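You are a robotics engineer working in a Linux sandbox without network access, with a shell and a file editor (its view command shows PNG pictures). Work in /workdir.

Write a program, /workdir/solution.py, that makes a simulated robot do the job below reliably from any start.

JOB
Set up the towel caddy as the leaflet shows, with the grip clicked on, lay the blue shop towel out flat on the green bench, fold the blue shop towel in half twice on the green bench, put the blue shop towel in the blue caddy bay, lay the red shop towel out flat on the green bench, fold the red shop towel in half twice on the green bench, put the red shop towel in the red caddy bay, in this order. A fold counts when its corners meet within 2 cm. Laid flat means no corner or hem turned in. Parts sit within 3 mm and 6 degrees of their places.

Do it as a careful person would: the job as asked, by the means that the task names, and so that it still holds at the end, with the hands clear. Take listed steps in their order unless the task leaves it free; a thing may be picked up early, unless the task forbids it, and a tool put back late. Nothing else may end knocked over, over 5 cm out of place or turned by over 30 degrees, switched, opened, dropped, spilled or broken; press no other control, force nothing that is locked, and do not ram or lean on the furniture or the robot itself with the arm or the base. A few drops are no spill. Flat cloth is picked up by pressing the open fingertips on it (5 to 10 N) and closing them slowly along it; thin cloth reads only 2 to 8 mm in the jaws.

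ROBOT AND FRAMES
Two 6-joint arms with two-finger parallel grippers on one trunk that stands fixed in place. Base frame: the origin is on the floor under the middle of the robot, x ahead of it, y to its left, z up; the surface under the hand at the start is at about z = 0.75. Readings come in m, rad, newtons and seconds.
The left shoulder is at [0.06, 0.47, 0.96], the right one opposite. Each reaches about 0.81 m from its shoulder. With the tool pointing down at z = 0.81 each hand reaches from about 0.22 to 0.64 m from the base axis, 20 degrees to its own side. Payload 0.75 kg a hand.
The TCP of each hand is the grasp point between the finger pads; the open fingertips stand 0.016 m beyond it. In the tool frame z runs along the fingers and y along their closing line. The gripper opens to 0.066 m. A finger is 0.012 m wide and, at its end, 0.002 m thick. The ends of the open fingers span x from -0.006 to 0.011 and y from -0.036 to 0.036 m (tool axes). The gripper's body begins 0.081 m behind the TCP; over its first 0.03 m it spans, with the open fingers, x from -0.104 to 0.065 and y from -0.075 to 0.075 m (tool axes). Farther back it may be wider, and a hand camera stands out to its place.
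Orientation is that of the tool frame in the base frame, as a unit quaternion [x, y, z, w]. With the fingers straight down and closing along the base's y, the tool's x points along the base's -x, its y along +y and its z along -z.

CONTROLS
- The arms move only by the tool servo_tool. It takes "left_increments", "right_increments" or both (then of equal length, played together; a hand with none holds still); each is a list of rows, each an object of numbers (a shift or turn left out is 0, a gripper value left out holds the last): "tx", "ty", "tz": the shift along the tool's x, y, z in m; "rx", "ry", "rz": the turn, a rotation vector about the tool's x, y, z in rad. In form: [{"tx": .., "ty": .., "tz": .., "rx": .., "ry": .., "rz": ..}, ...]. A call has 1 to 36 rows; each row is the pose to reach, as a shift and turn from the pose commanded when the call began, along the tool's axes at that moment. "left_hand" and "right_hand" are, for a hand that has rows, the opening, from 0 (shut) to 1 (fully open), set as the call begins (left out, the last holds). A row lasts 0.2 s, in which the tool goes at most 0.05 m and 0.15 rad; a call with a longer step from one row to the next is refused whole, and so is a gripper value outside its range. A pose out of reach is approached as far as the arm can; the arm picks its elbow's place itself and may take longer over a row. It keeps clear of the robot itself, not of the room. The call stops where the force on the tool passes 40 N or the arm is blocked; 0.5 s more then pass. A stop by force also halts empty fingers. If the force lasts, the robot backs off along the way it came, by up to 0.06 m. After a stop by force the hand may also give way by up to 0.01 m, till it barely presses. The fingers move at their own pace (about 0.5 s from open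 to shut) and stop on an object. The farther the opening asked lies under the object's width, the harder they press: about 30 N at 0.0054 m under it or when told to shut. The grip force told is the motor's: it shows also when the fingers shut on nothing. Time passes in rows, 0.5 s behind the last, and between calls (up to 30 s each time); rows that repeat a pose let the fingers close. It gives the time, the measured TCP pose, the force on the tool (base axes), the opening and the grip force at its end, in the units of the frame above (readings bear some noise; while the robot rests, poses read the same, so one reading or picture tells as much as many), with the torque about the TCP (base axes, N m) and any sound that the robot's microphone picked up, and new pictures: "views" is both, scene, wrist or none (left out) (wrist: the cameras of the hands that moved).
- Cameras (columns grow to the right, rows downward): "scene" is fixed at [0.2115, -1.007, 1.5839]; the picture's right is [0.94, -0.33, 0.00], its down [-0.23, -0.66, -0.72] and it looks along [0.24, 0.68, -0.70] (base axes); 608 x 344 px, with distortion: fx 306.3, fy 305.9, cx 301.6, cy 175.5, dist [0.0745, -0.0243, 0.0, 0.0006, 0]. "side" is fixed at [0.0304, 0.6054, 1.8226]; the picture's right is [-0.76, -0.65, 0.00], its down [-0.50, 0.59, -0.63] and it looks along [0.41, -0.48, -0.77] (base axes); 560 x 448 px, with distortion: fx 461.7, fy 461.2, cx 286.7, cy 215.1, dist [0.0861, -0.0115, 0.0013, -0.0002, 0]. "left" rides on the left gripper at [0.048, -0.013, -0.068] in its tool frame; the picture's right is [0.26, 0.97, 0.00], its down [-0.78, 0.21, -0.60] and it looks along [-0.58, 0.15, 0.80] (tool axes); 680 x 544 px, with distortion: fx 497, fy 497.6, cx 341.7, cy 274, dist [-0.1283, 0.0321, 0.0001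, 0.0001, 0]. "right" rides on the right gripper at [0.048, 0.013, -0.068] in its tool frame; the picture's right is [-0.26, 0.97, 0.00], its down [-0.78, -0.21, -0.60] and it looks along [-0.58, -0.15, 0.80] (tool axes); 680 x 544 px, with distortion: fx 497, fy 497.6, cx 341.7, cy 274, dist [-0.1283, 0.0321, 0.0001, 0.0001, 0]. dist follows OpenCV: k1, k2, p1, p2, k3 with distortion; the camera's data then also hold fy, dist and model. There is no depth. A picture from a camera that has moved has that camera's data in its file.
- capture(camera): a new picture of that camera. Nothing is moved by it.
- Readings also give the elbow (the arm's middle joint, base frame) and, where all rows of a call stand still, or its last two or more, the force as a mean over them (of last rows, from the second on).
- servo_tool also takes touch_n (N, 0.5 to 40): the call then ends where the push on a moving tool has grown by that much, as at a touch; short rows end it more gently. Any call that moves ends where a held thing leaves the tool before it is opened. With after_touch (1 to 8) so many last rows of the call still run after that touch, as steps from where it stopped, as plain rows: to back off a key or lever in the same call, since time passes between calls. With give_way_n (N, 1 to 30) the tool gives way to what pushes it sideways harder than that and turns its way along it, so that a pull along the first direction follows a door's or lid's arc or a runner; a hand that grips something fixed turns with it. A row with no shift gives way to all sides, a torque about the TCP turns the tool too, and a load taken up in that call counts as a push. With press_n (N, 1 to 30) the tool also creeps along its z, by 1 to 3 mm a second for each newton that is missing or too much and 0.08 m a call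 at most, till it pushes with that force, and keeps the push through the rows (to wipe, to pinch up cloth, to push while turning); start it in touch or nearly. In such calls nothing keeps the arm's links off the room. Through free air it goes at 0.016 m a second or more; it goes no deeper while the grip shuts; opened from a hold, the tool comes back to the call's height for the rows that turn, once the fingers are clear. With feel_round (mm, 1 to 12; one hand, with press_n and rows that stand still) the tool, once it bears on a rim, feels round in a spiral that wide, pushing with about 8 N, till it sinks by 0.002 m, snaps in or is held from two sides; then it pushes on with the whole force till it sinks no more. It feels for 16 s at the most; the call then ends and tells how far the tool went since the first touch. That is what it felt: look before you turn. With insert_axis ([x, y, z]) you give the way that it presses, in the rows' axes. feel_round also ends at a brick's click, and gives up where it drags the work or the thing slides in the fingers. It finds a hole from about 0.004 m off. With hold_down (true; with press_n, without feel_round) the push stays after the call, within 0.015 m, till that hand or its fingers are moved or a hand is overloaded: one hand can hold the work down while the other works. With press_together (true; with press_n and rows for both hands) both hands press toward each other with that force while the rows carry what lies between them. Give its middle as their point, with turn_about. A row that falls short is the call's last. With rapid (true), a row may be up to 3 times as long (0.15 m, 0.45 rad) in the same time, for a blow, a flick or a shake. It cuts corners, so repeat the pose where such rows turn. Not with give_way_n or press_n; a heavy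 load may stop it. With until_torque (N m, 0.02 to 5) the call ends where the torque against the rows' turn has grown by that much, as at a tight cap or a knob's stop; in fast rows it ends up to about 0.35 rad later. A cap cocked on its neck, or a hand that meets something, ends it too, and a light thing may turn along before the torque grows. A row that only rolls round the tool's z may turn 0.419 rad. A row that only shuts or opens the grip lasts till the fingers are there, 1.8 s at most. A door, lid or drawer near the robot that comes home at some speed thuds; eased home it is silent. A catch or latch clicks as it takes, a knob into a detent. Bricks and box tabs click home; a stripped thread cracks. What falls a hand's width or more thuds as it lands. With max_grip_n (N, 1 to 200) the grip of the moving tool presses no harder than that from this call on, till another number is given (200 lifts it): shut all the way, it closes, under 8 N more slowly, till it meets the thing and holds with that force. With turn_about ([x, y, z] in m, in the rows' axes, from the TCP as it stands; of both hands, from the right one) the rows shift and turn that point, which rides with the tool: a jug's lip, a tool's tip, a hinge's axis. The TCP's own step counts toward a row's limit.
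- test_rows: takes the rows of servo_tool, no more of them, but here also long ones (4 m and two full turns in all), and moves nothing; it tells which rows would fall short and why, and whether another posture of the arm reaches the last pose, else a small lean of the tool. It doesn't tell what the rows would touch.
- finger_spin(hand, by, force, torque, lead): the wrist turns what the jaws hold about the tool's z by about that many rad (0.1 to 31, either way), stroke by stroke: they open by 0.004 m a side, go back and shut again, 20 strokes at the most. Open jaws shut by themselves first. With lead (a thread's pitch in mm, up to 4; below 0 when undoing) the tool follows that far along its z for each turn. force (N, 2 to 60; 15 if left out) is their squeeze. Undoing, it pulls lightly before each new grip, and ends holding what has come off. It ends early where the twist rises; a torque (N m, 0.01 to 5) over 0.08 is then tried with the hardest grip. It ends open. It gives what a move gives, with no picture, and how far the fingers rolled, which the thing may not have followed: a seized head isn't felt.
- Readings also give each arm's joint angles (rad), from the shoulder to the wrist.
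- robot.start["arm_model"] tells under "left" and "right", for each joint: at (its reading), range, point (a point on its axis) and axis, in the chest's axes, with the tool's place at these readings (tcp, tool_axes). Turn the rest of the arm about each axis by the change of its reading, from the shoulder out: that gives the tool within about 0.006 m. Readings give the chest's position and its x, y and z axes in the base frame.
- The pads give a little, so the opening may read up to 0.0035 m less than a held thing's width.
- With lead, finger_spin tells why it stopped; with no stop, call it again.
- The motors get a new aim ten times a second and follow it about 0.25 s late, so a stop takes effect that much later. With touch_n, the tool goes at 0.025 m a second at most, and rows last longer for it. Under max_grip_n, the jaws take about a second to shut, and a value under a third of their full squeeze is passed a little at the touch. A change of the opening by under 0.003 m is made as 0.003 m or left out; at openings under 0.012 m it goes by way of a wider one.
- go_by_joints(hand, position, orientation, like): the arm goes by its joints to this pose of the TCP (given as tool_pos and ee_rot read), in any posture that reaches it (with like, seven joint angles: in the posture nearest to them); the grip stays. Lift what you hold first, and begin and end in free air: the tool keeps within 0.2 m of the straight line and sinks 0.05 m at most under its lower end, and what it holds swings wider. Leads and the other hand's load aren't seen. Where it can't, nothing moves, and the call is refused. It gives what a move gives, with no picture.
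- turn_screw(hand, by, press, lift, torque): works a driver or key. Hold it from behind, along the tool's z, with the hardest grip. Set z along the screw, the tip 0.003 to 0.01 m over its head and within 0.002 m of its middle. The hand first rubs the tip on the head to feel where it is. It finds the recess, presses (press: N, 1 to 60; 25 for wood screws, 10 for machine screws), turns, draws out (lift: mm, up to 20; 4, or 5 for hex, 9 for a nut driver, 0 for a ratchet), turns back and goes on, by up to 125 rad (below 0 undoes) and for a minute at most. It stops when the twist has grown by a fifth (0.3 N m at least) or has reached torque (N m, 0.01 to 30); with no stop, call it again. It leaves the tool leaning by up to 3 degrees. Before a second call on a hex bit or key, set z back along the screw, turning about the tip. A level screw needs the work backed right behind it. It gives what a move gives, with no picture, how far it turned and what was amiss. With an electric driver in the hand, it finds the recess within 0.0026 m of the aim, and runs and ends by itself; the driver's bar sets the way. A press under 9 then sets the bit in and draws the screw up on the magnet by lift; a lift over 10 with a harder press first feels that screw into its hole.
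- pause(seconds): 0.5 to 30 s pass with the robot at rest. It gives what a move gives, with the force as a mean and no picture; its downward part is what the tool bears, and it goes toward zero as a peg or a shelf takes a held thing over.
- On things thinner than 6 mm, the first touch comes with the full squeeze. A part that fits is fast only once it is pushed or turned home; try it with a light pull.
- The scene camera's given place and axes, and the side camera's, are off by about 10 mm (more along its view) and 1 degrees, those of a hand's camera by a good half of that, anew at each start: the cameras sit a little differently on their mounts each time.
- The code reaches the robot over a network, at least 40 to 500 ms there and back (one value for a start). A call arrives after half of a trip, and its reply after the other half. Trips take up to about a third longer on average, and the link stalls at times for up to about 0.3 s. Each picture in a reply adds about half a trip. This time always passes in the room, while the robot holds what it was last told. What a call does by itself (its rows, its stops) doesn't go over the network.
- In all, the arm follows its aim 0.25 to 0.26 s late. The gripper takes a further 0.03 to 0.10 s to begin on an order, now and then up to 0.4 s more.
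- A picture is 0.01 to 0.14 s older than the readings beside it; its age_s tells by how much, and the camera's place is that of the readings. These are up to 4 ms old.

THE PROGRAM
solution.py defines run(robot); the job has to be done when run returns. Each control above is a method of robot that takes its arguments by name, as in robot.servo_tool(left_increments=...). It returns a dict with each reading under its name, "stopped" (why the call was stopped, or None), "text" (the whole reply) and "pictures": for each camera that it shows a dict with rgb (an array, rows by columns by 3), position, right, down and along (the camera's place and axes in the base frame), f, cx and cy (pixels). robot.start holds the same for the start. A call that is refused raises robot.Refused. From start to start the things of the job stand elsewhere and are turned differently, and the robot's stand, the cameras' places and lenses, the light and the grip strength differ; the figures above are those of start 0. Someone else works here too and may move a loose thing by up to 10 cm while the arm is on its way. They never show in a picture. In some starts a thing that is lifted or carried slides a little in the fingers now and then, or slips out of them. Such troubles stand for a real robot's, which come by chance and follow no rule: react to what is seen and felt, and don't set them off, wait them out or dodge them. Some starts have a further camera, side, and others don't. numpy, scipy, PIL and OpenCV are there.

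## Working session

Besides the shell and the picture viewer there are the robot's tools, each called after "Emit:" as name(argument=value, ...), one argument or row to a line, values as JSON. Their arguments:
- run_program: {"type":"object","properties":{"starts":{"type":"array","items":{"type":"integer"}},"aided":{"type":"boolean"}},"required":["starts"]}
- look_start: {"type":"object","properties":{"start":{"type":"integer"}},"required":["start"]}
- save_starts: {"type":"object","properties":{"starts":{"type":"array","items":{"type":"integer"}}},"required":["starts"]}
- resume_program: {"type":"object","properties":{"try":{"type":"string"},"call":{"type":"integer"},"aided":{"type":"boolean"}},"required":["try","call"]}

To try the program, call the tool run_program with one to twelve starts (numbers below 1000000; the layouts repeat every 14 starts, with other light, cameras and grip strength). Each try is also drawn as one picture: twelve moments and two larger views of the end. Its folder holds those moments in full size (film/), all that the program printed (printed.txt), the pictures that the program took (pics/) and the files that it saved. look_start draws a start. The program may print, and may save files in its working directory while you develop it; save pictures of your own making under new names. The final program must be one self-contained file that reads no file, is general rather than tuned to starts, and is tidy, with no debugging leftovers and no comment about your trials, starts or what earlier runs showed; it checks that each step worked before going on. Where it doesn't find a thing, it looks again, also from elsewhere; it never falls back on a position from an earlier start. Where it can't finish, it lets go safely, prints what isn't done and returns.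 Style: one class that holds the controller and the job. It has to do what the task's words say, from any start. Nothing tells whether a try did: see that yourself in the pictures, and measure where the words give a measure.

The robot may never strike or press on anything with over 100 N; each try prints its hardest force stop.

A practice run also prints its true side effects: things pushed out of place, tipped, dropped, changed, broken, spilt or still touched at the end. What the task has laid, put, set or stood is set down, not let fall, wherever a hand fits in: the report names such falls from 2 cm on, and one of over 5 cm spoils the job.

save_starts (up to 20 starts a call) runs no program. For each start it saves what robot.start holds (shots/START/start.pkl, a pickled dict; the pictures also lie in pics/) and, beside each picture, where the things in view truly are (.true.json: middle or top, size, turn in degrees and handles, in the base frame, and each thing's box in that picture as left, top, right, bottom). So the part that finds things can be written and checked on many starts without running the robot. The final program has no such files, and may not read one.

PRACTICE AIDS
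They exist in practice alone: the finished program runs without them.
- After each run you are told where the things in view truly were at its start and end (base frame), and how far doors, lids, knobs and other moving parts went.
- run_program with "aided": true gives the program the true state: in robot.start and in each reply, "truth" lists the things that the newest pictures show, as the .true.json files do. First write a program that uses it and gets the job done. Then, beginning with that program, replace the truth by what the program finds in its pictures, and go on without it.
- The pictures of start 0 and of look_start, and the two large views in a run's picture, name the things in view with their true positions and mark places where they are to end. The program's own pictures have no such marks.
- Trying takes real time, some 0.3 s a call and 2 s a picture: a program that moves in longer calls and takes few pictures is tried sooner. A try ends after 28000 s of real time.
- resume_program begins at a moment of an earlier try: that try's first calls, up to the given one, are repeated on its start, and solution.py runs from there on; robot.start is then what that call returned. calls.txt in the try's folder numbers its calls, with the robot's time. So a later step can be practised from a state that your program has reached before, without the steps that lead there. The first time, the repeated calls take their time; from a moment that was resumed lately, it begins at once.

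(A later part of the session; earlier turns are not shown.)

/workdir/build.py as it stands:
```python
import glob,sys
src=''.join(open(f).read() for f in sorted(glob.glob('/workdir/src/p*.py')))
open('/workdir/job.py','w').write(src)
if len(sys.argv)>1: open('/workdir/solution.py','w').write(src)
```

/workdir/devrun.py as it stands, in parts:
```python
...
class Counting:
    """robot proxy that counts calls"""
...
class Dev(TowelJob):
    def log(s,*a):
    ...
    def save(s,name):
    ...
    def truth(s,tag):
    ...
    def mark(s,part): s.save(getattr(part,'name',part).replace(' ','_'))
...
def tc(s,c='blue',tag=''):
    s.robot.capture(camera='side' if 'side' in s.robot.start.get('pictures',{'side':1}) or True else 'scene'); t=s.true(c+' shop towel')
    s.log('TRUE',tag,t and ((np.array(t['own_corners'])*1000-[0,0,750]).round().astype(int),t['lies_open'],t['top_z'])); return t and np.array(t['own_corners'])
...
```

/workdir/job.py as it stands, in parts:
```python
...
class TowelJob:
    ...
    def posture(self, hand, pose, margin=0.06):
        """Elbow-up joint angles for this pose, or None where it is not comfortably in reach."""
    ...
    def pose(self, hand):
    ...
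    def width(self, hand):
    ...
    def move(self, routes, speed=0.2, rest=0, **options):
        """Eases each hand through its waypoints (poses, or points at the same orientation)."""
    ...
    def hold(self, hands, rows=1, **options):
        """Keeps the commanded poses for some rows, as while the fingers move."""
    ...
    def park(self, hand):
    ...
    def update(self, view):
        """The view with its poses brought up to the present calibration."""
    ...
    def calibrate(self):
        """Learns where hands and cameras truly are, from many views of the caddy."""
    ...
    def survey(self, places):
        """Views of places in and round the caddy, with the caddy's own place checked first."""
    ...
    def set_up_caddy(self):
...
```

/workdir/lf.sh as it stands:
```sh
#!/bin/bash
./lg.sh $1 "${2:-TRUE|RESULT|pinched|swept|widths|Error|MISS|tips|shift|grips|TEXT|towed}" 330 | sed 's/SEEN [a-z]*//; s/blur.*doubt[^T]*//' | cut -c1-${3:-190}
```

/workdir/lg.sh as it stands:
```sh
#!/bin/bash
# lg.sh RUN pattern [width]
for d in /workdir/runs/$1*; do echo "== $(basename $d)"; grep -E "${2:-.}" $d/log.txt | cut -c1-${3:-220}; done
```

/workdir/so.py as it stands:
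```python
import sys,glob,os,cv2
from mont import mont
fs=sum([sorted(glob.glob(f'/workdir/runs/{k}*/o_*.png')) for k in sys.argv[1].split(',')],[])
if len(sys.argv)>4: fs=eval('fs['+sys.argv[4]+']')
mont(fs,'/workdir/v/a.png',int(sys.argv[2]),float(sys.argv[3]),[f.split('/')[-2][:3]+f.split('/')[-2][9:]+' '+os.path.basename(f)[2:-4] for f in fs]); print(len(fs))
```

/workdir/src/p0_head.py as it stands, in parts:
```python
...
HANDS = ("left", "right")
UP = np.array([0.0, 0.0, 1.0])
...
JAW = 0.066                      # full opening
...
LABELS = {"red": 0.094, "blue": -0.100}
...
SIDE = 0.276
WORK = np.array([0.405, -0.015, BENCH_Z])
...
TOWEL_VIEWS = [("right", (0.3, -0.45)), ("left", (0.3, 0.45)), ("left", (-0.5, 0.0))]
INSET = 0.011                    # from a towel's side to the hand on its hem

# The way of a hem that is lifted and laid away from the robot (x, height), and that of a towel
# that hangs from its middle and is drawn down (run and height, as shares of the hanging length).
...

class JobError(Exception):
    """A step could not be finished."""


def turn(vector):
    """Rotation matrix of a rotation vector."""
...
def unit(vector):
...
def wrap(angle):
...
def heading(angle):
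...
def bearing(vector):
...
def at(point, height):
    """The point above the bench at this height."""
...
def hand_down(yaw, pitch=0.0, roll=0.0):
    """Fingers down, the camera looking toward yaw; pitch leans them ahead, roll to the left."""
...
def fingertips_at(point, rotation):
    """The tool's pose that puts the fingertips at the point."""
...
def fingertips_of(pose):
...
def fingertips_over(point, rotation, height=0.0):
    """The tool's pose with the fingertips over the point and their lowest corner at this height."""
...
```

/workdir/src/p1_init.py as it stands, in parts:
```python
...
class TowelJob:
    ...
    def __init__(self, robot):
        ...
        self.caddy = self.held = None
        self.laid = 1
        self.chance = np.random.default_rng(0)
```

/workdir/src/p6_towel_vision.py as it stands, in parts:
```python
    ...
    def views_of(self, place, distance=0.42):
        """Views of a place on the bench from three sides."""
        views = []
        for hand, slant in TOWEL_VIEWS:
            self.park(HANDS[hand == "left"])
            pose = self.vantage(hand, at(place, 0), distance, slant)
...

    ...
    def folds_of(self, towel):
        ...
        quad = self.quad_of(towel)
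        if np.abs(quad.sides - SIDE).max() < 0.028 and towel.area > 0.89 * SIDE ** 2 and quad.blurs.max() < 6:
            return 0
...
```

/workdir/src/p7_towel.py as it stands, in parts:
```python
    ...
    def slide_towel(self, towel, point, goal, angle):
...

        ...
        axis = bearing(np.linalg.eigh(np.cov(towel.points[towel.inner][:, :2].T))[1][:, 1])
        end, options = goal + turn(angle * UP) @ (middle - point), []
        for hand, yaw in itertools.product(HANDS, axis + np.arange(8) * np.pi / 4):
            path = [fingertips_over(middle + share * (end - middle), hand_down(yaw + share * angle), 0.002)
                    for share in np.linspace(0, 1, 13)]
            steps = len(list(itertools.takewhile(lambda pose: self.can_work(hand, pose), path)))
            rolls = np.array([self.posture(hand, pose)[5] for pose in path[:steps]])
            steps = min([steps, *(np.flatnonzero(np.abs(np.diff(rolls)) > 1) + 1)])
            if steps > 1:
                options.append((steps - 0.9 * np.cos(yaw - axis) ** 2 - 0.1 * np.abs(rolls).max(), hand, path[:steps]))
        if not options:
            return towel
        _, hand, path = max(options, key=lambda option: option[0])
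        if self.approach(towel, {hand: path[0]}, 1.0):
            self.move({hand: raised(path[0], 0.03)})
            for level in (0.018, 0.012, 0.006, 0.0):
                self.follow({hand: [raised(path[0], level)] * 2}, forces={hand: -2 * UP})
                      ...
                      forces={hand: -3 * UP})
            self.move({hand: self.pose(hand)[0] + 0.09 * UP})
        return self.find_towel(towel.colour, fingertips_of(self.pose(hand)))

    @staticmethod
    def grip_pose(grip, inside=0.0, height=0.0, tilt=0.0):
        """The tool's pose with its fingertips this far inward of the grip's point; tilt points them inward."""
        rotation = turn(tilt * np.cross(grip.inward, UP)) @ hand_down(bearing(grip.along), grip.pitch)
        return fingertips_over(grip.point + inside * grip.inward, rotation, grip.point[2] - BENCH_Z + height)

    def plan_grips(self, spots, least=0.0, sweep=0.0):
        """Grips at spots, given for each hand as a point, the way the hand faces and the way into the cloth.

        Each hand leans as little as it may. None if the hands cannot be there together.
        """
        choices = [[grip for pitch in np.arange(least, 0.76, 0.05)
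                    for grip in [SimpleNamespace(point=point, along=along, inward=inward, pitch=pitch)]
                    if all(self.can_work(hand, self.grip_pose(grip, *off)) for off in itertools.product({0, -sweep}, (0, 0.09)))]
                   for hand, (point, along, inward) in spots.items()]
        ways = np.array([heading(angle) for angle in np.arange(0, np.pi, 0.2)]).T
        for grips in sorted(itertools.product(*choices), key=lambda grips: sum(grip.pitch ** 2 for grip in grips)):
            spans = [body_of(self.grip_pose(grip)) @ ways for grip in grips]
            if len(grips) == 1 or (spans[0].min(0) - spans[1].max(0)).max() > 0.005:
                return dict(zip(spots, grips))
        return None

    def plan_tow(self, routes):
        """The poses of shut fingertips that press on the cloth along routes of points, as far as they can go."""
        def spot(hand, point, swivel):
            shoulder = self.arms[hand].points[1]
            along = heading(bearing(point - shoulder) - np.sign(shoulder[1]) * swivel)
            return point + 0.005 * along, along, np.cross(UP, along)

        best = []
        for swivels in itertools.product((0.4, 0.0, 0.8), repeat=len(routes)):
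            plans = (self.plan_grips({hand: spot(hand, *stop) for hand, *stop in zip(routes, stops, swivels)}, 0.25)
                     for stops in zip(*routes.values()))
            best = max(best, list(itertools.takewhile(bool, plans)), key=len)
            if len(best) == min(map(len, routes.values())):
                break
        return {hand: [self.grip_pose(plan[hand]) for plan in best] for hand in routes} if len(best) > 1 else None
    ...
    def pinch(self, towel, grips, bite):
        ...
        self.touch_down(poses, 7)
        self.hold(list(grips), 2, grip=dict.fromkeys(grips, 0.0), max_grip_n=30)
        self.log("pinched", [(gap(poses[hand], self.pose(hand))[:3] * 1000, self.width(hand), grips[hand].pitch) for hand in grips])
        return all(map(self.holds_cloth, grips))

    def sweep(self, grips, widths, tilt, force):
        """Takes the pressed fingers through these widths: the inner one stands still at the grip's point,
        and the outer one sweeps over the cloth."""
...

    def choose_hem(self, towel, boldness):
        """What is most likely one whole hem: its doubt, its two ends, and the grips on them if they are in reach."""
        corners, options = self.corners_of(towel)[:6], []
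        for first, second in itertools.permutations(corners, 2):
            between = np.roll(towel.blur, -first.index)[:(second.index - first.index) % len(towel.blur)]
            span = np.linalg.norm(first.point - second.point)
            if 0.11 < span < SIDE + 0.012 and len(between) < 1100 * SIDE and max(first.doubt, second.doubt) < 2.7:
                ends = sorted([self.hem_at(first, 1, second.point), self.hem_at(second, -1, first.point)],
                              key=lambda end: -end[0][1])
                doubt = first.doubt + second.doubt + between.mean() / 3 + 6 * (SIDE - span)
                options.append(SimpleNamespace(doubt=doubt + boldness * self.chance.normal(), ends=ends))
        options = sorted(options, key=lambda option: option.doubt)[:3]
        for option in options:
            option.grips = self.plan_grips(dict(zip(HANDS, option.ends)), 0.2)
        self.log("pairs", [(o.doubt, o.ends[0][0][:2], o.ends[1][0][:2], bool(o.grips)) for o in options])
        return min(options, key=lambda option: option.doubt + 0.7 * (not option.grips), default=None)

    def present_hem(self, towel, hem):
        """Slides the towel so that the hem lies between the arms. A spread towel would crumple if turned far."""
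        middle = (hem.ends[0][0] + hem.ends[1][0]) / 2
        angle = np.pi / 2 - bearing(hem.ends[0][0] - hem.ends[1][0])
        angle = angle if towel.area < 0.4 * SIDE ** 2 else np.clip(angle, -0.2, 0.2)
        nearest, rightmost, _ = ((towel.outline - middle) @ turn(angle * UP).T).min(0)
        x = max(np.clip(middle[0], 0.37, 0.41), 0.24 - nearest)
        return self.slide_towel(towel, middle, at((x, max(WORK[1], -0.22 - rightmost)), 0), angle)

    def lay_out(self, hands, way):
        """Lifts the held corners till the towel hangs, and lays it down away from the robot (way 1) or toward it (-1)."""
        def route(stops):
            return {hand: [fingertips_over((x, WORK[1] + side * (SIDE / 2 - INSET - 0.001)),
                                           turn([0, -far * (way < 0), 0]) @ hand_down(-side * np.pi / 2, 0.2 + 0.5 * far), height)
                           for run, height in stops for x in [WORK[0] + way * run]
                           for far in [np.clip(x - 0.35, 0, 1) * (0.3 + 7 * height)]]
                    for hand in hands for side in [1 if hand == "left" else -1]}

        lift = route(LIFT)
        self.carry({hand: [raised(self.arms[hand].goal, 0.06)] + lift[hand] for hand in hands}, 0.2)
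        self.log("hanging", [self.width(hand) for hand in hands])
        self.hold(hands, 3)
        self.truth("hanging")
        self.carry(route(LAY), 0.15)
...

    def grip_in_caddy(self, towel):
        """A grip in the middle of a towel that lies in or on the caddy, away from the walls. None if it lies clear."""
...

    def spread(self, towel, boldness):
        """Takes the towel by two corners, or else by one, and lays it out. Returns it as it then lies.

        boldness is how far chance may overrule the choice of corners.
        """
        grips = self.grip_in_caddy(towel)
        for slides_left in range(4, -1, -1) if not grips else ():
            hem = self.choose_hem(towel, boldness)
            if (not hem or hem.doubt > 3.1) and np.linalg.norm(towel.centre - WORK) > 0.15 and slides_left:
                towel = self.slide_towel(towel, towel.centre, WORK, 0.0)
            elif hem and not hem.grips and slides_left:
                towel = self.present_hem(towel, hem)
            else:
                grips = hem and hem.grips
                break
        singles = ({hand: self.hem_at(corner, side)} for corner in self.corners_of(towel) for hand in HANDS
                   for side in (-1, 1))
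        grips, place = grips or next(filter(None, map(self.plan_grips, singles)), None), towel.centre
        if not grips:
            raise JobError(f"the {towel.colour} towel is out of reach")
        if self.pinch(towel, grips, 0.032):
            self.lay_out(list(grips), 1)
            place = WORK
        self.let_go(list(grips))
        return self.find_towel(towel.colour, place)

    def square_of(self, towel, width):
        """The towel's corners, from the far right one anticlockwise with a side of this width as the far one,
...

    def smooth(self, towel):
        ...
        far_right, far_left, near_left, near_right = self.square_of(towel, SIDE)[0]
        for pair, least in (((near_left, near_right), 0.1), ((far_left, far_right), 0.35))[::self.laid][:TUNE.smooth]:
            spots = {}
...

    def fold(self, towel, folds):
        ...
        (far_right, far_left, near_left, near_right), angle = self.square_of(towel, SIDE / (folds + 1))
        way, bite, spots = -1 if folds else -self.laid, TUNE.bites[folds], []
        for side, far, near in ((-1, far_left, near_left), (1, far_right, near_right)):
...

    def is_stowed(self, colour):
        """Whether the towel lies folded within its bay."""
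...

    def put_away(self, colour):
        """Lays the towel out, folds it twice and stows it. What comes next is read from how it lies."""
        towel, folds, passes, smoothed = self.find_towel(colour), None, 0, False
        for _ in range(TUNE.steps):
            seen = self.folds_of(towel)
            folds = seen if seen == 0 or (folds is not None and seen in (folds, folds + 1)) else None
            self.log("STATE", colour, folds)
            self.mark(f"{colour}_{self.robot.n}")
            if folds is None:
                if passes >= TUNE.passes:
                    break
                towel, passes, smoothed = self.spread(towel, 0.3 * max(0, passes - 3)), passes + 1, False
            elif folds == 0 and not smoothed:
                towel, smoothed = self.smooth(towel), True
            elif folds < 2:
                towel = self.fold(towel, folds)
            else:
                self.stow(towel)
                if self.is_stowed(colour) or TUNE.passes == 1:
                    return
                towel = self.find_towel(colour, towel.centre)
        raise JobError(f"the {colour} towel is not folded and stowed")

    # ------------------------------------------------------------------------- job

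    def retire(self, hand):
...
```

```bash
cd /workdir && cp src/p7_towel.py p7_old2.txt && python3 - <<'E'
import re
def sub(f,a,b):
    s=open(f).read(); assert s.count(a)==1,(f,a[:60],s.count(a)); open(f,'w').write(s.replace(a,b))
def between(f,a,b,new):
    s=open(f).read(); i=s.index(a); j=s.index(b,i); open(f,'w').write(s[:i]+new+s[j:])
P0,P1,P6,P7='src/p0_head.py','src/p1_init.py','src/p6_towel_vision.py','src/p7_towel.py'
between(P0,'# The way of a hem that is lifted','class JobError','''# Ways of held cloth, along the direction in which it is laid. A hem: its run from the middle of the work
# place and its height. A towel that hangs from its middle, for each fold: run and height as shares of the
# hanging length. LEANS is how far the fingers trail there, so that both halves land alike.
LIFT = [(-0.075, 0.22), (-0.135, 0.31), (-0.17, 0.30)]
LAY = [(-0.17, 0.27), (-0.12, 0.25), (-0.06, 0.22), (0.0, 0.16), (0.055, 0.085), (0.095, 0.035), (0.135, 0.006)]
DRAPES = [[(0.0, 1.2), (0.16, 1.06), (0.56, 0.97), (0.97, 0.85), (1.33, 0.63), (1.69, 0.33), (1.97, 0.06)],
          [(0.0, 1.27), (0.19, 1.12), (0.67, 1.01), (1.25, 0.87), (1.63, 0.65), (1.97, 0.35), (2.2, 0.07)]]
LEANS = np.array([0.8, 0.8, 0.8, 0.7, 0.5, 0.25, 0.1])
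TUNE = SimpleNamespace(bites=(0.040, 0.066), insets=(0.020, 0.020), way=1, lean=1.0, shift=0.0,
                       scoop=0.054, tilt=0.05, force=4, release=0.6, steps=14, passes=3, redo=False)

# Where a folded towel waits beside the caddy (v), the way of its spine from there over the caddy's side
# into the bay (v, z), and the looks at the bays.
STAGE = 0.225
STOW = [(0.185, 0.03), (0.15, 0.058), (0.10, 0.064), (0.06, 0.058), (0.025, 0.042), (0.0, 0.024), (-0.02, 0.013)]
BAY_VIEWS = {colour: [(u, 0, 0.33, 90, -35), (u, 0, 0.33, -135, -35)] for colour, u in LABELS.items()}


''')
sub(P1,"        self.laid = 1\n","        self.laid = heading(0.0)         # toward the edge by which the towel was last laid down\n")
sub(P6,'''        """Views of a place on the bench from three sides."""
        views = []
        for hand, slant in TOWEL_VIEWS:
''','''        """Views of a place on the bench from three sides; away from the middle, all by the nearer hand."""
        views = []
        for hand, slant in TOWEL_VIEWS:
            hand = hand if abs(place[1] - WORK[1]) < 0.13 else HANDS[int(place[1] < 0)]
''')
between(P6,'    @staticmethod\n    def corners_of','    @staticmethod\n    def span_of','''    @staticmethod
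    def corners_of(towel, indices=None):
        """The outline's corners, or these points of it: their legs, and how unlike a flat corner of cloth they are."""
        def shifted(steps):
            return np.roll(towel.outline, -steps, 0)

        ahead, behind = unit(shifted(22) - shifted(5)), unit(shifted(-22) - shifted(-5))
        sine = np.cross(ahead, behind)[:, 2]
        angle = np.arctan2(sine, (ahead * behind).sum(1)) % (2 * np.pi)
        tips = shifted(5) + ahead * (np.cross(shifted(-5) - shifted(5), behind)[:, 2] / np.maximum(sine, 0.3))[:, None]
        blunt = np.linalg.norm(tips - towel.outline, axis=1)
        tip_blur, leg_blur = (ndimage.uniform_filter1d(towel.blur, size, mode="wrap") for size in (13, 45))
        doubt = np.abs(angle - np.pi / 2) / 0.45 + np.maximum(blunt - 0.002, 0) / 0.003 + tip_blur / 4 + leg_blur / 4
        if indices is None:
            indices = sorted(np.flatnonzero(doubt == ndimage.minimum_filter1d(doubt, 61, mode="wrap")), key=doubt.item)
        return [SimpleNamespace(index=k, point=towel.outline[k], ahead=ahead[k], behind=behind[k], doubt=doubt[k])
                for k in indices]

    @staticmethod
    def side_of(towel, start, end):
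        """The outline from one of its points to another: its span, its length and blur, and how it bulges."""
        indices = (start + np.arange((end - start) % len(towel.blur) + 1)) % len(towel.blur)
        chord = towel.outline[end] - towel.outline[start]
        outward = np.cross(unit(chord), UP)
        return SimpleNamespace(span=np.linalg.norm(chord), length=0.001 * len(indices), blur=towel.blur[indices].mean(),
                               outward=outward, bulge=(towel.outline[indices] - towel.outline[start]) @ outward)

    def quad_of(self, towel):
        """The towel as a four-sided figure: its corners anticlockwise, and each side's span, blur and bend."""
        angle = np.radians(cv2.minAreaRect(towel.outline[:, :2].astype(np.float32))[2])
        tips = [int(np.argmax(towel.outline @ heading(angle + (k + 0.5) * np.pi / 2))) for k in range(4)]
        sides = [self.side_of(towel, *ends) for ends in zip(tips, np.roll(tips, -1))]
        spans, blurs, bends = np.transpose([(side.span, side.blur, np.percentile(np.abs(side.bulge), 90)) for side in sides])
        return SimpleNamespace(corners=towel.outline[tips], sides=spans, blurs=blurs, bends=bends)

''')
sub(P6,"if np.abs(quad.sides - SIDE).max() < 0.028 and towel.area > 0.89 * SIDE ** 2 and quad.blurs.max() < 6:",
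 "if quad.sides.min() > SIDE - 0.028 and towel.area > 0.92 * SIDE ** 2 and quad.bends.max() < 0.0125:")
between(P7,'        end, options = goal + turn(angle','        if not options:','''        end, options = goal + turn(angle * UP) @ (middle - point), []

        def least_leaning(hand, yaw, share):
            poses = (fingertips_over(middle + share * (end - middle), hand_down(yaw + share * angle, pitch), 0.002)
                     for pitch in (0, 0.12, -0.12, 0.24, -0.24, 0.36, -0.36))
            return next((pose for pose in poses if self.can_work(hand, pose)), None)

        for hand, yaw in itertools.product(HANDS, axis + np.arange(8) * np.pi / 4):
            path = list(itertools.takewhile(bool, (least_leaning(hand, yaw, k / 12) for k in range(13))))
            rolls = np.array([self.posture(hand, pose)[5] for pose in path])
            path = path[:min([len(path), *(np.flatnonzero(np.abs(np.diff(rolls)) > 1) + 1)])]
            if len(path) > 1:
                awkward = 0.9 * np.cos(yaw - axis) ** 2 + 0.1 * np.abs(rolls).max() + 10 * max(1 + pose[1][2, 2] for pose in path)
                options.append((len(path) - awkward, hand, path))
''')
sub(P7,'''            self.move({hand: self.pose(hand)[0] + 0.09 * UP})
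        return self.find_towel(towel.colour, fingertips_of(self.pose(hand)))''','''            self.move({hand: self.pose(hand)[0] + 0.09 * UP})
            self.laid = turn(angle * (len(path) - 1) / 12 * UP) @ self.laid
        return self.find_towel(towel.colour, fingertips_of(self.pose(hand)))''')
between(P7,'    @staticmethod\n    def hem_at','    def grip_in_caddy','''    def choose_hem(self, towel, boldness):
        """The two corners that most likely end one hem, the left hand's first, and whether that hem is to be
        the far one (1) or the near one (-1). None if there are no such corners."""
        options = []
        for first, second in itertools.permutations(self.corners_of(towel)[:6], 2):
            side = self.side_of(towel, first.index, second.index)
            if 0.11 < side.span < SIDE + 0.015 and side.length < 1.1 * SIDE and max(first.doubt, second.doubt) < 3:
                way = 1 if side.outward[0] > -0.3 else -1
                doubt = (first.doubt + second.doubt + side.blur / 3 + 6 * (SIDE - side.span) - side.bulge.min() / 0.012
                         + 0.8 * (1 - way * side.outward[0]) + boldness * self.chance.normal())
                options.append((doubt, (first, second)[::-way], way))
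        options.sort(key=lambda option: option[0])
        self.log("pairs", [(o[0], o[1][0].point[:2], o[1][1].point[:2]) for o in options[:3]])
        return options[0][1:] if options else None

    def grips_on_hem(self, corners, way):
        """Grips that close across the hem just inside its two corners, or None."""
        spots = {}
        for hand, corner, other, side in zip(HANDS, corners, corners[::-1], (-way, way)):
            chord = bearing(other.point - corner.point)
            along = heading(chord + np.clip(wrap(bearing(corner.ahead if side > 0 else corner.behind) - chord), -0.6, 0.6))
            point = corner.point + INSET * along
            along = heading(bearing(along) + np.clip(wrap(chord - bearing(along)), -0.35, 0.35))
            spots[hand] = (point + 0.012 * side * np.cross(UP, along), along, side * np.cross(UP, along))
        return self.plan_grips(spots, 0.2)

    def stretch(self, towel, corners, way):
        """Tows the corners apart till their hem lies straight between the arms.

        Returns the towel as it then lies and the hem's ends; those are None if the corners did not come along.
        """
        ends = [at((0.39 + 0.1 * way, WORK[1] + side * 0.127), 0) for side in (1, -1)]
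        paths = self.plan_tow({hand: np.linspace(corner.point + 0.009 * unit(corner.ahead + corner.behind), end, 6)
                               for hand, corner, end in zip(HANDS, corners, ends)})
        if not paths:
            return self.loosen(towel), None
        towel = self.tow(towel, paths)
        tips = [int(np.argmax(towel.outline @ (0.6 * way, side, 0) - 0.5 * np.linalg.norm(towel.outline - end, axis=1)))
                for side, end in zip((1, -1), ends)]
        misses = np.linalg.norm(towel.outline[tips] - ends, axis=1)
        self.log("stretched", len(paths["left"]), misses * 1000, towel.outline[tips] * 1000)
        return towel, self.corners_of(towel, tips) if misses.max() < 0.05 else None

    def loosen(self, towel):
        """Slides the towel between the arms, or if it is there, draws out a corner. Returns it as it then lies."""
        if np.linalg.norm(towel.centre - WORK) < 0.07:
            for corner, hand in itertools.product(self.corners_of(towel)[:4], self.chance.permutation(HANDS)):
                point = corner.point + 0.009 * unit(corner.ahead + corner.behind)
                paths = self.plan_tow({hand: np.linspace(point, point + 0.09 * unit(point - towel.centre), 4)})
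                if paths:
                    return self.tow(towel, paths)
        return self.slide_towel(towel, towel.centre, WORK, 0.0)

    def lay_out(self, grips, way):
        """Lifts the held hem till the towel hangs, and lays it down away from the robot (way 1) or toward it (-1)."""
        points = [grip.point for grip in grips.values()]
        half = min(np.linalg.norm(points[0] - points[-1]) / 2 + 0.005, SIDE / 2 - INSET - 0.001)

        def route(stops):
            return {hand: [fingertips_over((x, WORK[1] + side * half),
                                           turn([0, -far * (way < 0), 0]) @ hand_down(-side * np.pi / 2, 0.2 + 0.5 * far), height)
                           for run, height in stops for x in [WORK[0] + way * run]
                           for far in [np.clip(x - 0.35, 0, 1) * (0.3 + 7 * height)]]
                    for hand in grips for side in [1 if hand == "left" else -1]}

        lift = route(LIFT)
        self.carry({hand: [raised(self.arms[hand].goal, 0.06)] + lift[hand] for hand in grips}, 0.2)
        self.log("hanging", half * 1000, [self.width(hand) for hand in grips])
        self.hold(list(grips), 3)
        self.carry(route(LAY), 0.15)
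        self.laid = way * heading(0.0)

''')
between(P7,'    def spread(','    def square_of','''    def spread(self, towel, boldness):
        """Takes the towel by a hem and lays it out, or does what makes that possible. Returns it as it then lies.

        boldness is how far chance may overrule the choice of the hem.
        """
        grips, way = self.grip_in_caddy(towel), 1
        if not grips:
            hem = self.choose_hem(towel, boldness)
            if not hem:
                return self.loosen(towel)
            corners, way = hem
            grips = corners[0].point[1] - corners[1].point[1] > SIDE - 0.025 and self.grips_on_hem(corners, way)
            if not grips:
                towel, corners = self.stretch(towel, corners, way)
                grips = corners and self.grips_on_hem(corners, way)
            if not grips:
                return towel
        place = towel.centre
        if self.pinch(towel, grips, 0.032):
            self.lay_out(grips, way)
            place = WORK
        self.let_go(list(grips))
        return self.find_towel(towel.colour, place)

''')
sub(P7,"((far_left, far_right), 0.35))[::self.laid][:TUNE.smooth]:","((far_left, far_right), 0.35)):")
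between(P7,'        way, bite, spots = -1 if folds','    def is_stowed','''        way, spots = TUNE.way if folds else -np.sign(self.laid[0]), []
        for side, far, near in ((-1, far_left, near_left), (1, far_right, near_right)):
            ahead = unit(far - near)
            inward = side * np.cross(UP, ahead)
            spot = (far + near) / 2 + 0.03 * inward
            before, behind, beside = (self.span_of(towel, spot, axis) for axis in (ahead, -ahead, -inward))
            creased = -way * (2 * TUNE.shift if folds else np.clip(SIDE - before - behind, 0, 0.008))
            spots.append(spot + (before - behind + creased) / 2 * ahead + (TUNE.insets[folds] - beside) * inward)
            self.log("spans", before * 1000, behind * 1000, beside * 1000, spots[-1] * 1000)
        left, right = spots
        along = unit(right - left)
        ahead = np.cross(UP, along)
        grips = self.plan_grips({"left": (left, along, ahead), "right": (right, -along, ahead)}, 0.35)
        if not grips or abs(angle) > 0.4:
            return self.slide_towel(towel, towel.centre, WORK, angle)
        middle, length, place = (left + right) / 2, SIDE / 2 - 0.014 * (folds + 1), towel.centre
        square, start = turn((-np.pi / 2 - bearing(along)) * UP), 0.395 - way * 0.115
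        stops = []
        for (run, height), most in zip(DRAPES[folds], LEANS * (TUNE.lean if folds else 1)):
            for lean in np.r_[most:0:-0.1, 0]:
                poses = {hand: fingertips_over((start + way * length * run, WORK[1], 0) + square @ (grip.point - middle),
                                               turn([0, way * lean, 0]) @ square @ self.grip_pose(grip)[1], length * height)
                         for hand, grip in grips.items()}
                if all(self.can_work(hand, pose) for hand, pose in poses.items()):
                    break
            stops.append(poses)
        if self.pinch(towel, grips, TUNE.bites[folds]):
            self.truth("pinched")
            self.carry({hand: [self.grip_pose(grip, 0, 0.06), self.grip_pose(grip, 0, DRAPES[folds][0][1] * length), stops[0][hand]]
                        for hand, grip in grips.items()}, 0.12)
            self.hold(HANDS, 2)
            self.truth("hanging")
            self.carry({hand: [stop[hand] for stop in stops[1:]] for hand in HANDS}, 0.12)
            self.log("widths", [self.width(hand) for hand in HANDS])
            self.laid = way * heading(0.0)
            place = (start + way * (length * DRAPES[folds][-1][0] - SIDE / 4), WORK[1])
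        self.let_go(HANDS, 0.25)
        return self.find_towel(towel.colour, place)

    def stow(self, towel):
        """Scoops up the folded towel by its spine and draws it over the caddy's side into its bay, or first
        slides it to where that can be done. Returns it as it then lies, or None once it is in the bay."""
        self.park("left")
        self.survey(BAY_VIEWS[towel.colour][:1])
        corners, angle = self.square_of(towel, SIDE / 2)
        inward = min((heading(k * np.pi / 2 - angle) for k in range(4)), key=lambda way: way @ self.laid)
        stage = compose(self.caddy, placed(LABELS[towel.colour], STAGE))[0]
        angle = wrap(bearing(self.caddy[1][:, 1]) - bearing(inward))
        point = towel.centre + (TUNE.scoop - self.span_of(towel, towel.centre, -inward)) * inward
        grips = self.plan_grips({"right": (at(point, 0.003), np.cross(inward, UP), inward)}, 0.0, JAW / 2)
        self.log("stage", angle, (towel.centre - stage) * 1000, bool(grips))
        if not grips or abs(angle) > 0.2 or np.linalg.norm(towel.centre - stage) > 0.025:
            return self.slide_towel(towel, towel.centre, stage, angle)
        grip, wide = grips["right"], min(TUNE.scoop + 0.01, 0.064)
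        if self.approach(towel, {"right": self.grip_pose(grip, -wide / 2)}, wide / JAW):
            self.sweep(grips, np.linspace(wide, 0.01, 6), TUNE.tilt, TUNE.force)
            self.truth("scooped")
            if self.holds_cloth("right"):
                route = [compose(self.caddy, fingertips_at((LABELS[towel.colour], v, z), hand_down(0.0))) for v, z in STOW]
                self.carry({"right": route[:3]}, 0.07)
                self.truth("on rim")
                self.carry({"right": route[3:]}, 0.07)
                self.truth("in bay")
                self.log("width", self.width("right"))
        self.let_go(["right"], TUNE.release)
        return None if self.is_stowed(towel.colour) else self.find_towel(towel.colour, stage)

''')
between(P7,'    def put_away(','    # ------------------------------------------------------------------------- job','''    def put_away(self, colour):
        """Lays the towel out, folds it twice and stows it. What comes next is read from how it lies."""
        towel, folds, tries, smoothed = self.find_towel(colour), None, 0, False
        for _ in range(TUNE.steps):
            seen = self.folds_of(towel)
            if folds is not None and seen not in (folds, folds + 1) and not TUNE.redo and folds + smoothed:
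                break
            folds = seen if seen == 0 or (folds is not None and seen in (folds, folds + 1)) else None
            self.log("STATE", colour, folds)
            self.mark(f"{colour}_{self.robot.n}")
            if folds is None:
                if tries > TUNE.passes:
                    break
                towel, tries, smoothed = self.spread(towel, 0.3 * max(0, tries - 3)), tries + 1, False
            elif folds == 0 and not smoothed:
                towel, smoothed = self.smooth(towel), True
            elif folds < 2:
                towel = self.fold(towel, folds)
            else:
                towel = self.stow(towel)
                if not towel:
                    return
        raise JobError(f"the {colour} towel is not folded and stowed")

''')
sub(P7,'''        self.hold(list(grips), 2, grip=dict.fromkeys(grips, 0.0), max_grip_n=30)
''','''        self.hold(list(grips), 2, grip=dict.fromkeys(grips, 0.0), max_grip_n=30)
        if bite > 0.05 and max(map(self.width, grips)) > 0.007:
            self.log("jammed", [self.width(hand) for hand in grips])
            self.hold(list(grips), 2, grip=dict.fromkeys(grips, 0.4))
            self.hold(list(grips), 2, grip=dict.fromkeys(grips, 0.0))
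''')
E
python3 build.py && cat > t30.py <<'E'
from t27 import *
s.log=lambda *a:None; s.chance=np.random.default_rng(0)
import collections
R=collections.defaultdict(list)
for o in S:
    V=load(o)
    if o[5][:,1].mean()>.12: V=[v for v in V if v.hand=='left']
    t=s.outline_towel(o[2],V,o[5].mean(0))
    if not t or .2<o[3]<.29 and o[5][:,1].mean()<.1: continue
    if o[3]>.8: R['flat'].append((o[0][:3]+o[0][9:],o[1],round(o[3],2),s.folds_of(t),int(s.quad_of(t).bends.max()*1000)))
    if s.folds_of(t) is not None: continue
    h=s.choose_hem(t,0)
    R[o[2]+('I' if init(o) else '')].append(o[0][1:3]+o[0][9:]+':'+str(o[1])+'='+(''.join(label(o,k) for k in h[0])+('+' if h[1]>0 else '<') if h else 'x'))
for k,v in R.items(): print(k,*v)
E
python3 t30.py
```

```text
blueI 4115:162=32+ 4116:162=32+ 4117:179=32+ 4119:161=32+ 4120:168=32+ 4215:48=32+ 4216:48=32+ 4217:48=32+ 4219:48=32+ 4220:48=32+ 4221:48=32+ 4222:48=32+ 4223:48=32+ 4226:48=32+ 4227:48=32+ 4315:166=32+ 4316:166=32+ 4317:48=32+ 4319:48=32+ 4320:48=32+ 4321:48=32+ 4322:166=32+ 4323:48=32+ 4324:48=32+ 4325:48=32+ 4326:48=32+ 4327:173=32+
blue 4115:202=01< 4116:202=01< 4117:219=01< 4119:201=01< 4217:88=01< 4217:110=01< 4222:136=01< 4222:154=21+ 4222:172=01< 4222:190=01< 4222:219=--< 4315:182=32+ 4315:200=32+ 4316:183=32+ 4316:201=3-+ 4317:66=-2< 4319:66=32+ 4320:66=32+ 4321:66=32+ 4322:183=32+ 4322:201=32+ 4322:224=01< 4323:66=32+ 4324:66=32+ 4325:66=32+ 4326:66=32+ 4327:190=32+ 4327:208=32+ 4715:354=13+
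flat ('04120', 226, 0.94, 0, 8) ('04120', 262, 0.94, 0, 4) ('04123', 228, 0.84, None, 51) ('04215', 88, 0.94, 0, 7) ('04215', 110, 0.95, 0, 7) ('04216', 88, 0.94, 0, 3) ('04216', 110, 0.93, 0, 8) ('04217', 88, 0.86, None, 22) ('04217', 110, 0.86, None, 26) ('04219', 88, 0.92, 0, 5) ('04219', 110, 0.95, 0, 4) ('04220', 88, 0.94, 0, 6) ('04220', 110, 0.94, 0, 4) ('04221', 88, 0.94, 0, 5) ('04221', 110, 0.95, 0, 4) ('04222', 88, 0.93, 0, 7) ('04222', 110, 0.94, 0, 4) ('04223', 88, 0.93, 0, 7) ('04223', 110, 0.94, 0, 7) ('04226', 88, 0.94, 0, 7) ('04226', 110, 0.95, 0, 6) ('04227', 88, 0.94, 0, 6) ('04227', 110, 0.96, 0, 6) ('04315', 223, 0.95, 0, 4) ('04315', 259, 0.96, 0, 3) ('04316', 224, 0.94, 0, 2) ('04316', 246, 0.95, 0, 3) ('04322', 224, 0.84, None, 27) ('04327', 231, 0.95, 0, 6) ('04327', 267, 0.96, 0, 4) ('04415', 267, 0.96, 0, 3) ('04515', 267, 0.97, 0, 3) ('05017', 196, 0.98, 0, 5) ('05117', 191, 0.9, None, 12) ('05117', 209, 0.91, None, 4)
red 4120:392=30< 4120:414=2-+ 4121:179=-2+ 4121:201=x 4122:194=-2+ 4122:212=-2+ 4122:242=01< 4123:180=-2+ 4123:198=32+ 4123:228=-0< 4126:180=-2+ 4126:199=3-< 4127:290=-2+ 4127:312=2-+ 4317:98=--+ 4317:116=-2+ 4317:134=-2+ 4317:153=3-+ 4319:98=-0+ 4319:116=3-+ 4319:134=3-+ 4319:157=2-+ 4320:98=30< 4320:116=3-+ 4321:98=3-< 4321:116=3-+ 4323:98=30< 4323:114=32+ 4323:132=3-< 4323:151=3-+ 4324:98=-3< 4324:116=--< 4324:147=01< 4325:98=30< 4325:116=--+ 4325:149=x 4326:98=--+ 4326:114=30< 4326:132=3-< 4326:151=3-+ 4917:124=3-+ 4917:142=-2< 4917:165=01< 5017:173=01< 5117:173=01< 5117:191=01< 5117:209=01<
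redI 4121:161=-2+ 4122:176=-2+ 4324:82=-2+ 4325:82=-2+
```

```bash
cd /workdir && grep saved runs/043_start16/log.txt | tail -5; cat > solution.py <<'E'
import sys; sys.path.insert(0,'/workdir')
from devrun import *
@guarded
def run(robot):
    s=Dev.load(robot,'/workdir/runs/043_start16/blue_fold2.pkl'); s.has_side=any('side' in f for f in os.listdir('/workdir/runs/043_start16/pics'))
    s.laid=-heading(0.0)
    towel=s.find_towel("blue",(.32,-.02))
    for _ in range(3):
        towel=s.stow(towel)
        if not towel: break
        s.mark('staged')
E
```

```text
[201 325s] saved stretched call 201 20:37:43
[224 365s] saved flat call 224 20:38:33
[246 400s] saved smooth call 246 20:39:14
[271 442s] saved blue_fold1 call 271 20:40:19
[314 515s] saved blue_fold2 call 314 20:42:14
```

Emit:
resume_program(
  try="043_start16",
  call=314,
  aided=true,
)

```text
start 16: the program ran to its end; ended at 592 s after 52 calls; force stops 0; side effects: none; picture: runs/052_start16/film.png
truly, at the start (base frame, m): towel caddy middle [0.427, -0.388, 0.772], turned -96.0 degrees; caddy divider middle [0.616, -0.408, 0.792], turned -96.0 degrees; blue name clip middle [0.29, -0.374, 0.776], turned -96.0 degrees; red name clip middle [0.385, -0.384, 0.776], turned -96.0 degrees; divider grip middle [0.477, -0.393, 0.769], turned -96.0 degrees; blue shop towel middle [0.297, 0.231, 0.768], its own corners [[0.32, 0.31, 0.751], [0.263, 0.245, 0.751], [0.245, 0.111, 0.751], [0.38, 0.222, 0.751]], 24% lying open; green bench top [0.52, -0.05, 0.75], turned -90.0 degrees; blue caddy bay top [0.328, -0.378, 0.756], turned -96.0 degrees; red shop towel middle [0.499, 0.257, 0.767], its own corners [[0.396, 0.22, 0.752], [0.456, 0.223, 0.751], [0.594, 0.3,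 0.751], [0.478, 0.359, 0.751]], 28% lying open; red caddy bay top [0.52, -0.398, 0.756], turned -96.0 degrees; mug middle [0.39, -0.77, 0.972], turned -120.0 degrees; towel caddy leaflet middle [0.759, -0.38, 0.883], turned -90.0 degrees; mug middle [0.57, -0.75, 0.972], turned -160.0 degrees
truly, at the end (base frame, m): towel caddy middle [0.426, -0.387, 0.772], turned -96.0 degrees; caddy divider middle [0.426, -0.387, 0.792], turned -96.0 degrees; blue name clip middle [0.224, -0.366, 0.785], turned -96.0 degrees; red name clip middle [0.628, -0.409, 0.785], turned -96.0 degrees; divider grip middle [0.426, -0.387, 0.829], turned -96.0 degrees; blue shop towel middle [0.325, -0.363, 0.763], its own corners [[0.389, -0.291, 0.757], [0.383, -0.305, 0.759], [0.397, -0.305, 0.761], [0.381, -0.298, 0.761]], 25% lying open; green bench top [0.52, -0.05, 0.75], turned -90.0 degrees; blue caddy bay top [0.326, -0.376, 0.756], turned -96.0 degrees; red shop towel middle [0.499, 0.257, 0.767], its own corners [[0.396, 0.22, 0.752], [0.456, 0.223, 0.751], [0.594, 0.3, 0.751], [0.478, 0.359, 0.751]], 28% lying open; red caddy bay top [0.519, -0.397, 0.756], turned -96.0 degrees; mug middle [0.39, -0.77, 0.972], turned -120.0 degrees; mug middle [0.57, -0.75, 0.972], turned -160.0 degrees; towel caddy leaflet middle [0.759, -0.38, 0.883], turned -90.0 degrees
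```

```bash
cd /workdir && ./lf.sh 052 "TRUE|stage|slide|swept|width|Error|MISS|TEXT" 210; python3 so.py 052 4 0.8
```

```text
== 052_start16
[322 527s]  area 0.265 sides [131, 134, 129, 141] TRUE [[[381, -90, 1], [369, -82, 2], [361, -93, 2], [372, -86, 6]], 0.26, 0.774, 'maxd', 20]
[325 532s] stage 1.5 [-41.7, 130.4, 0.0] True
[333 542s] slide right 13 83.5 0.0 0.00196
[341 556s]  area 0.26 sides [130, 135, 140, 134] TRUE [[[426, -84, 1], [416, -95, 2], [426, -104, 2], [421, -92, 6]], 0.27, 0.773, 'maxd', 20]
[341 556s] saved staged call 341 22:08:53
[343 559s] stage 0.0335 [-2.8, 7.8, 0.0] True
[354 574s] swept [[[2.7, 0.631, 1.3], 0.0038]]
[355 574s] TRUE scooped [[427, -83, 1], [417, -95, 2], [427, -104, 3], [421, -89, 4]] 0.2 0.789 maxd 21
[357 578s] TRUE on rim [[407, -216, 1], [398, -229, 3], [409, -229, 1], [400, -221, 4]] 0.15 0.851 maxd 16
[359 581s] TRUE in bay [[390, -296, 7], [384, -310, 9], [397, -308, 12], [381, -303, 12]] 0.2 0.798 maxd 17
[359 581s] width 0.0038
[366 591s]  area 0.247 sides [136, 133, 133, 123] TRUE [[[389, -291, 7], [383, -305, 9], [397, -305, 11], [381, -298, 11]], 0.25, 0.786, 'maxd', 17]
3
```

View /workdir/v/a.png

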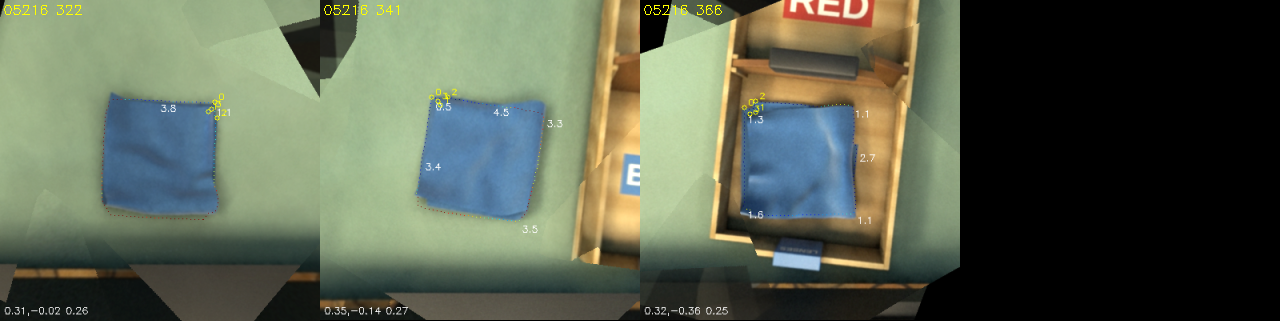

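```bash
cd /workdir && sed -i 's/(0.0, 0.024), (-0.02, 0.013)\]/(-0.003, 0.024), (-0.026, 0.013)]/' src/p0_head.py && python3 build.py && cat > full.py <<'E'
from devrun import *
K=int(os.getcwd().split('start')[-1]) if 'start' in os.getcwd() else 0
def full(robot,assemble=True,colours=('blue','red'),cls=Dev):
    s=cls(Counting(robot)); s.has_side='side' in robot.start['pictures']; s.robot.truth=robot.start.get('truth')
    s.log('TUNE',vars(TUNE)); s.calibrate(); s.save('cal')
    if assemble:
        try: s.set_up_caddy()
        except JobError as e: s.log('ASSEMBLY FAILED',e)
    for c in colours:
        try: s.put_away(c); s.log('DONE',c)
        except JobError as e:
            s.log('TOWEL FAILED',c,e)
            for h in HANDS: s.park(h)
            if c=='blue': break
    for h in HANDS: s.park(h)
E
cat > solution.py <<'E'
import sys; sys.path.insert(0,'/workdir')
from full import *
@guarded
def run(robot):
    vars(TUNE).update([dict(way=1),dict(way=-1),dict(way=1,lean=0,shift=.0138),dict(way=1,bites=(.04,.056))][K%4])
    TUNE.passes=4
    full(robot)
E
```

```text
(no output)
```

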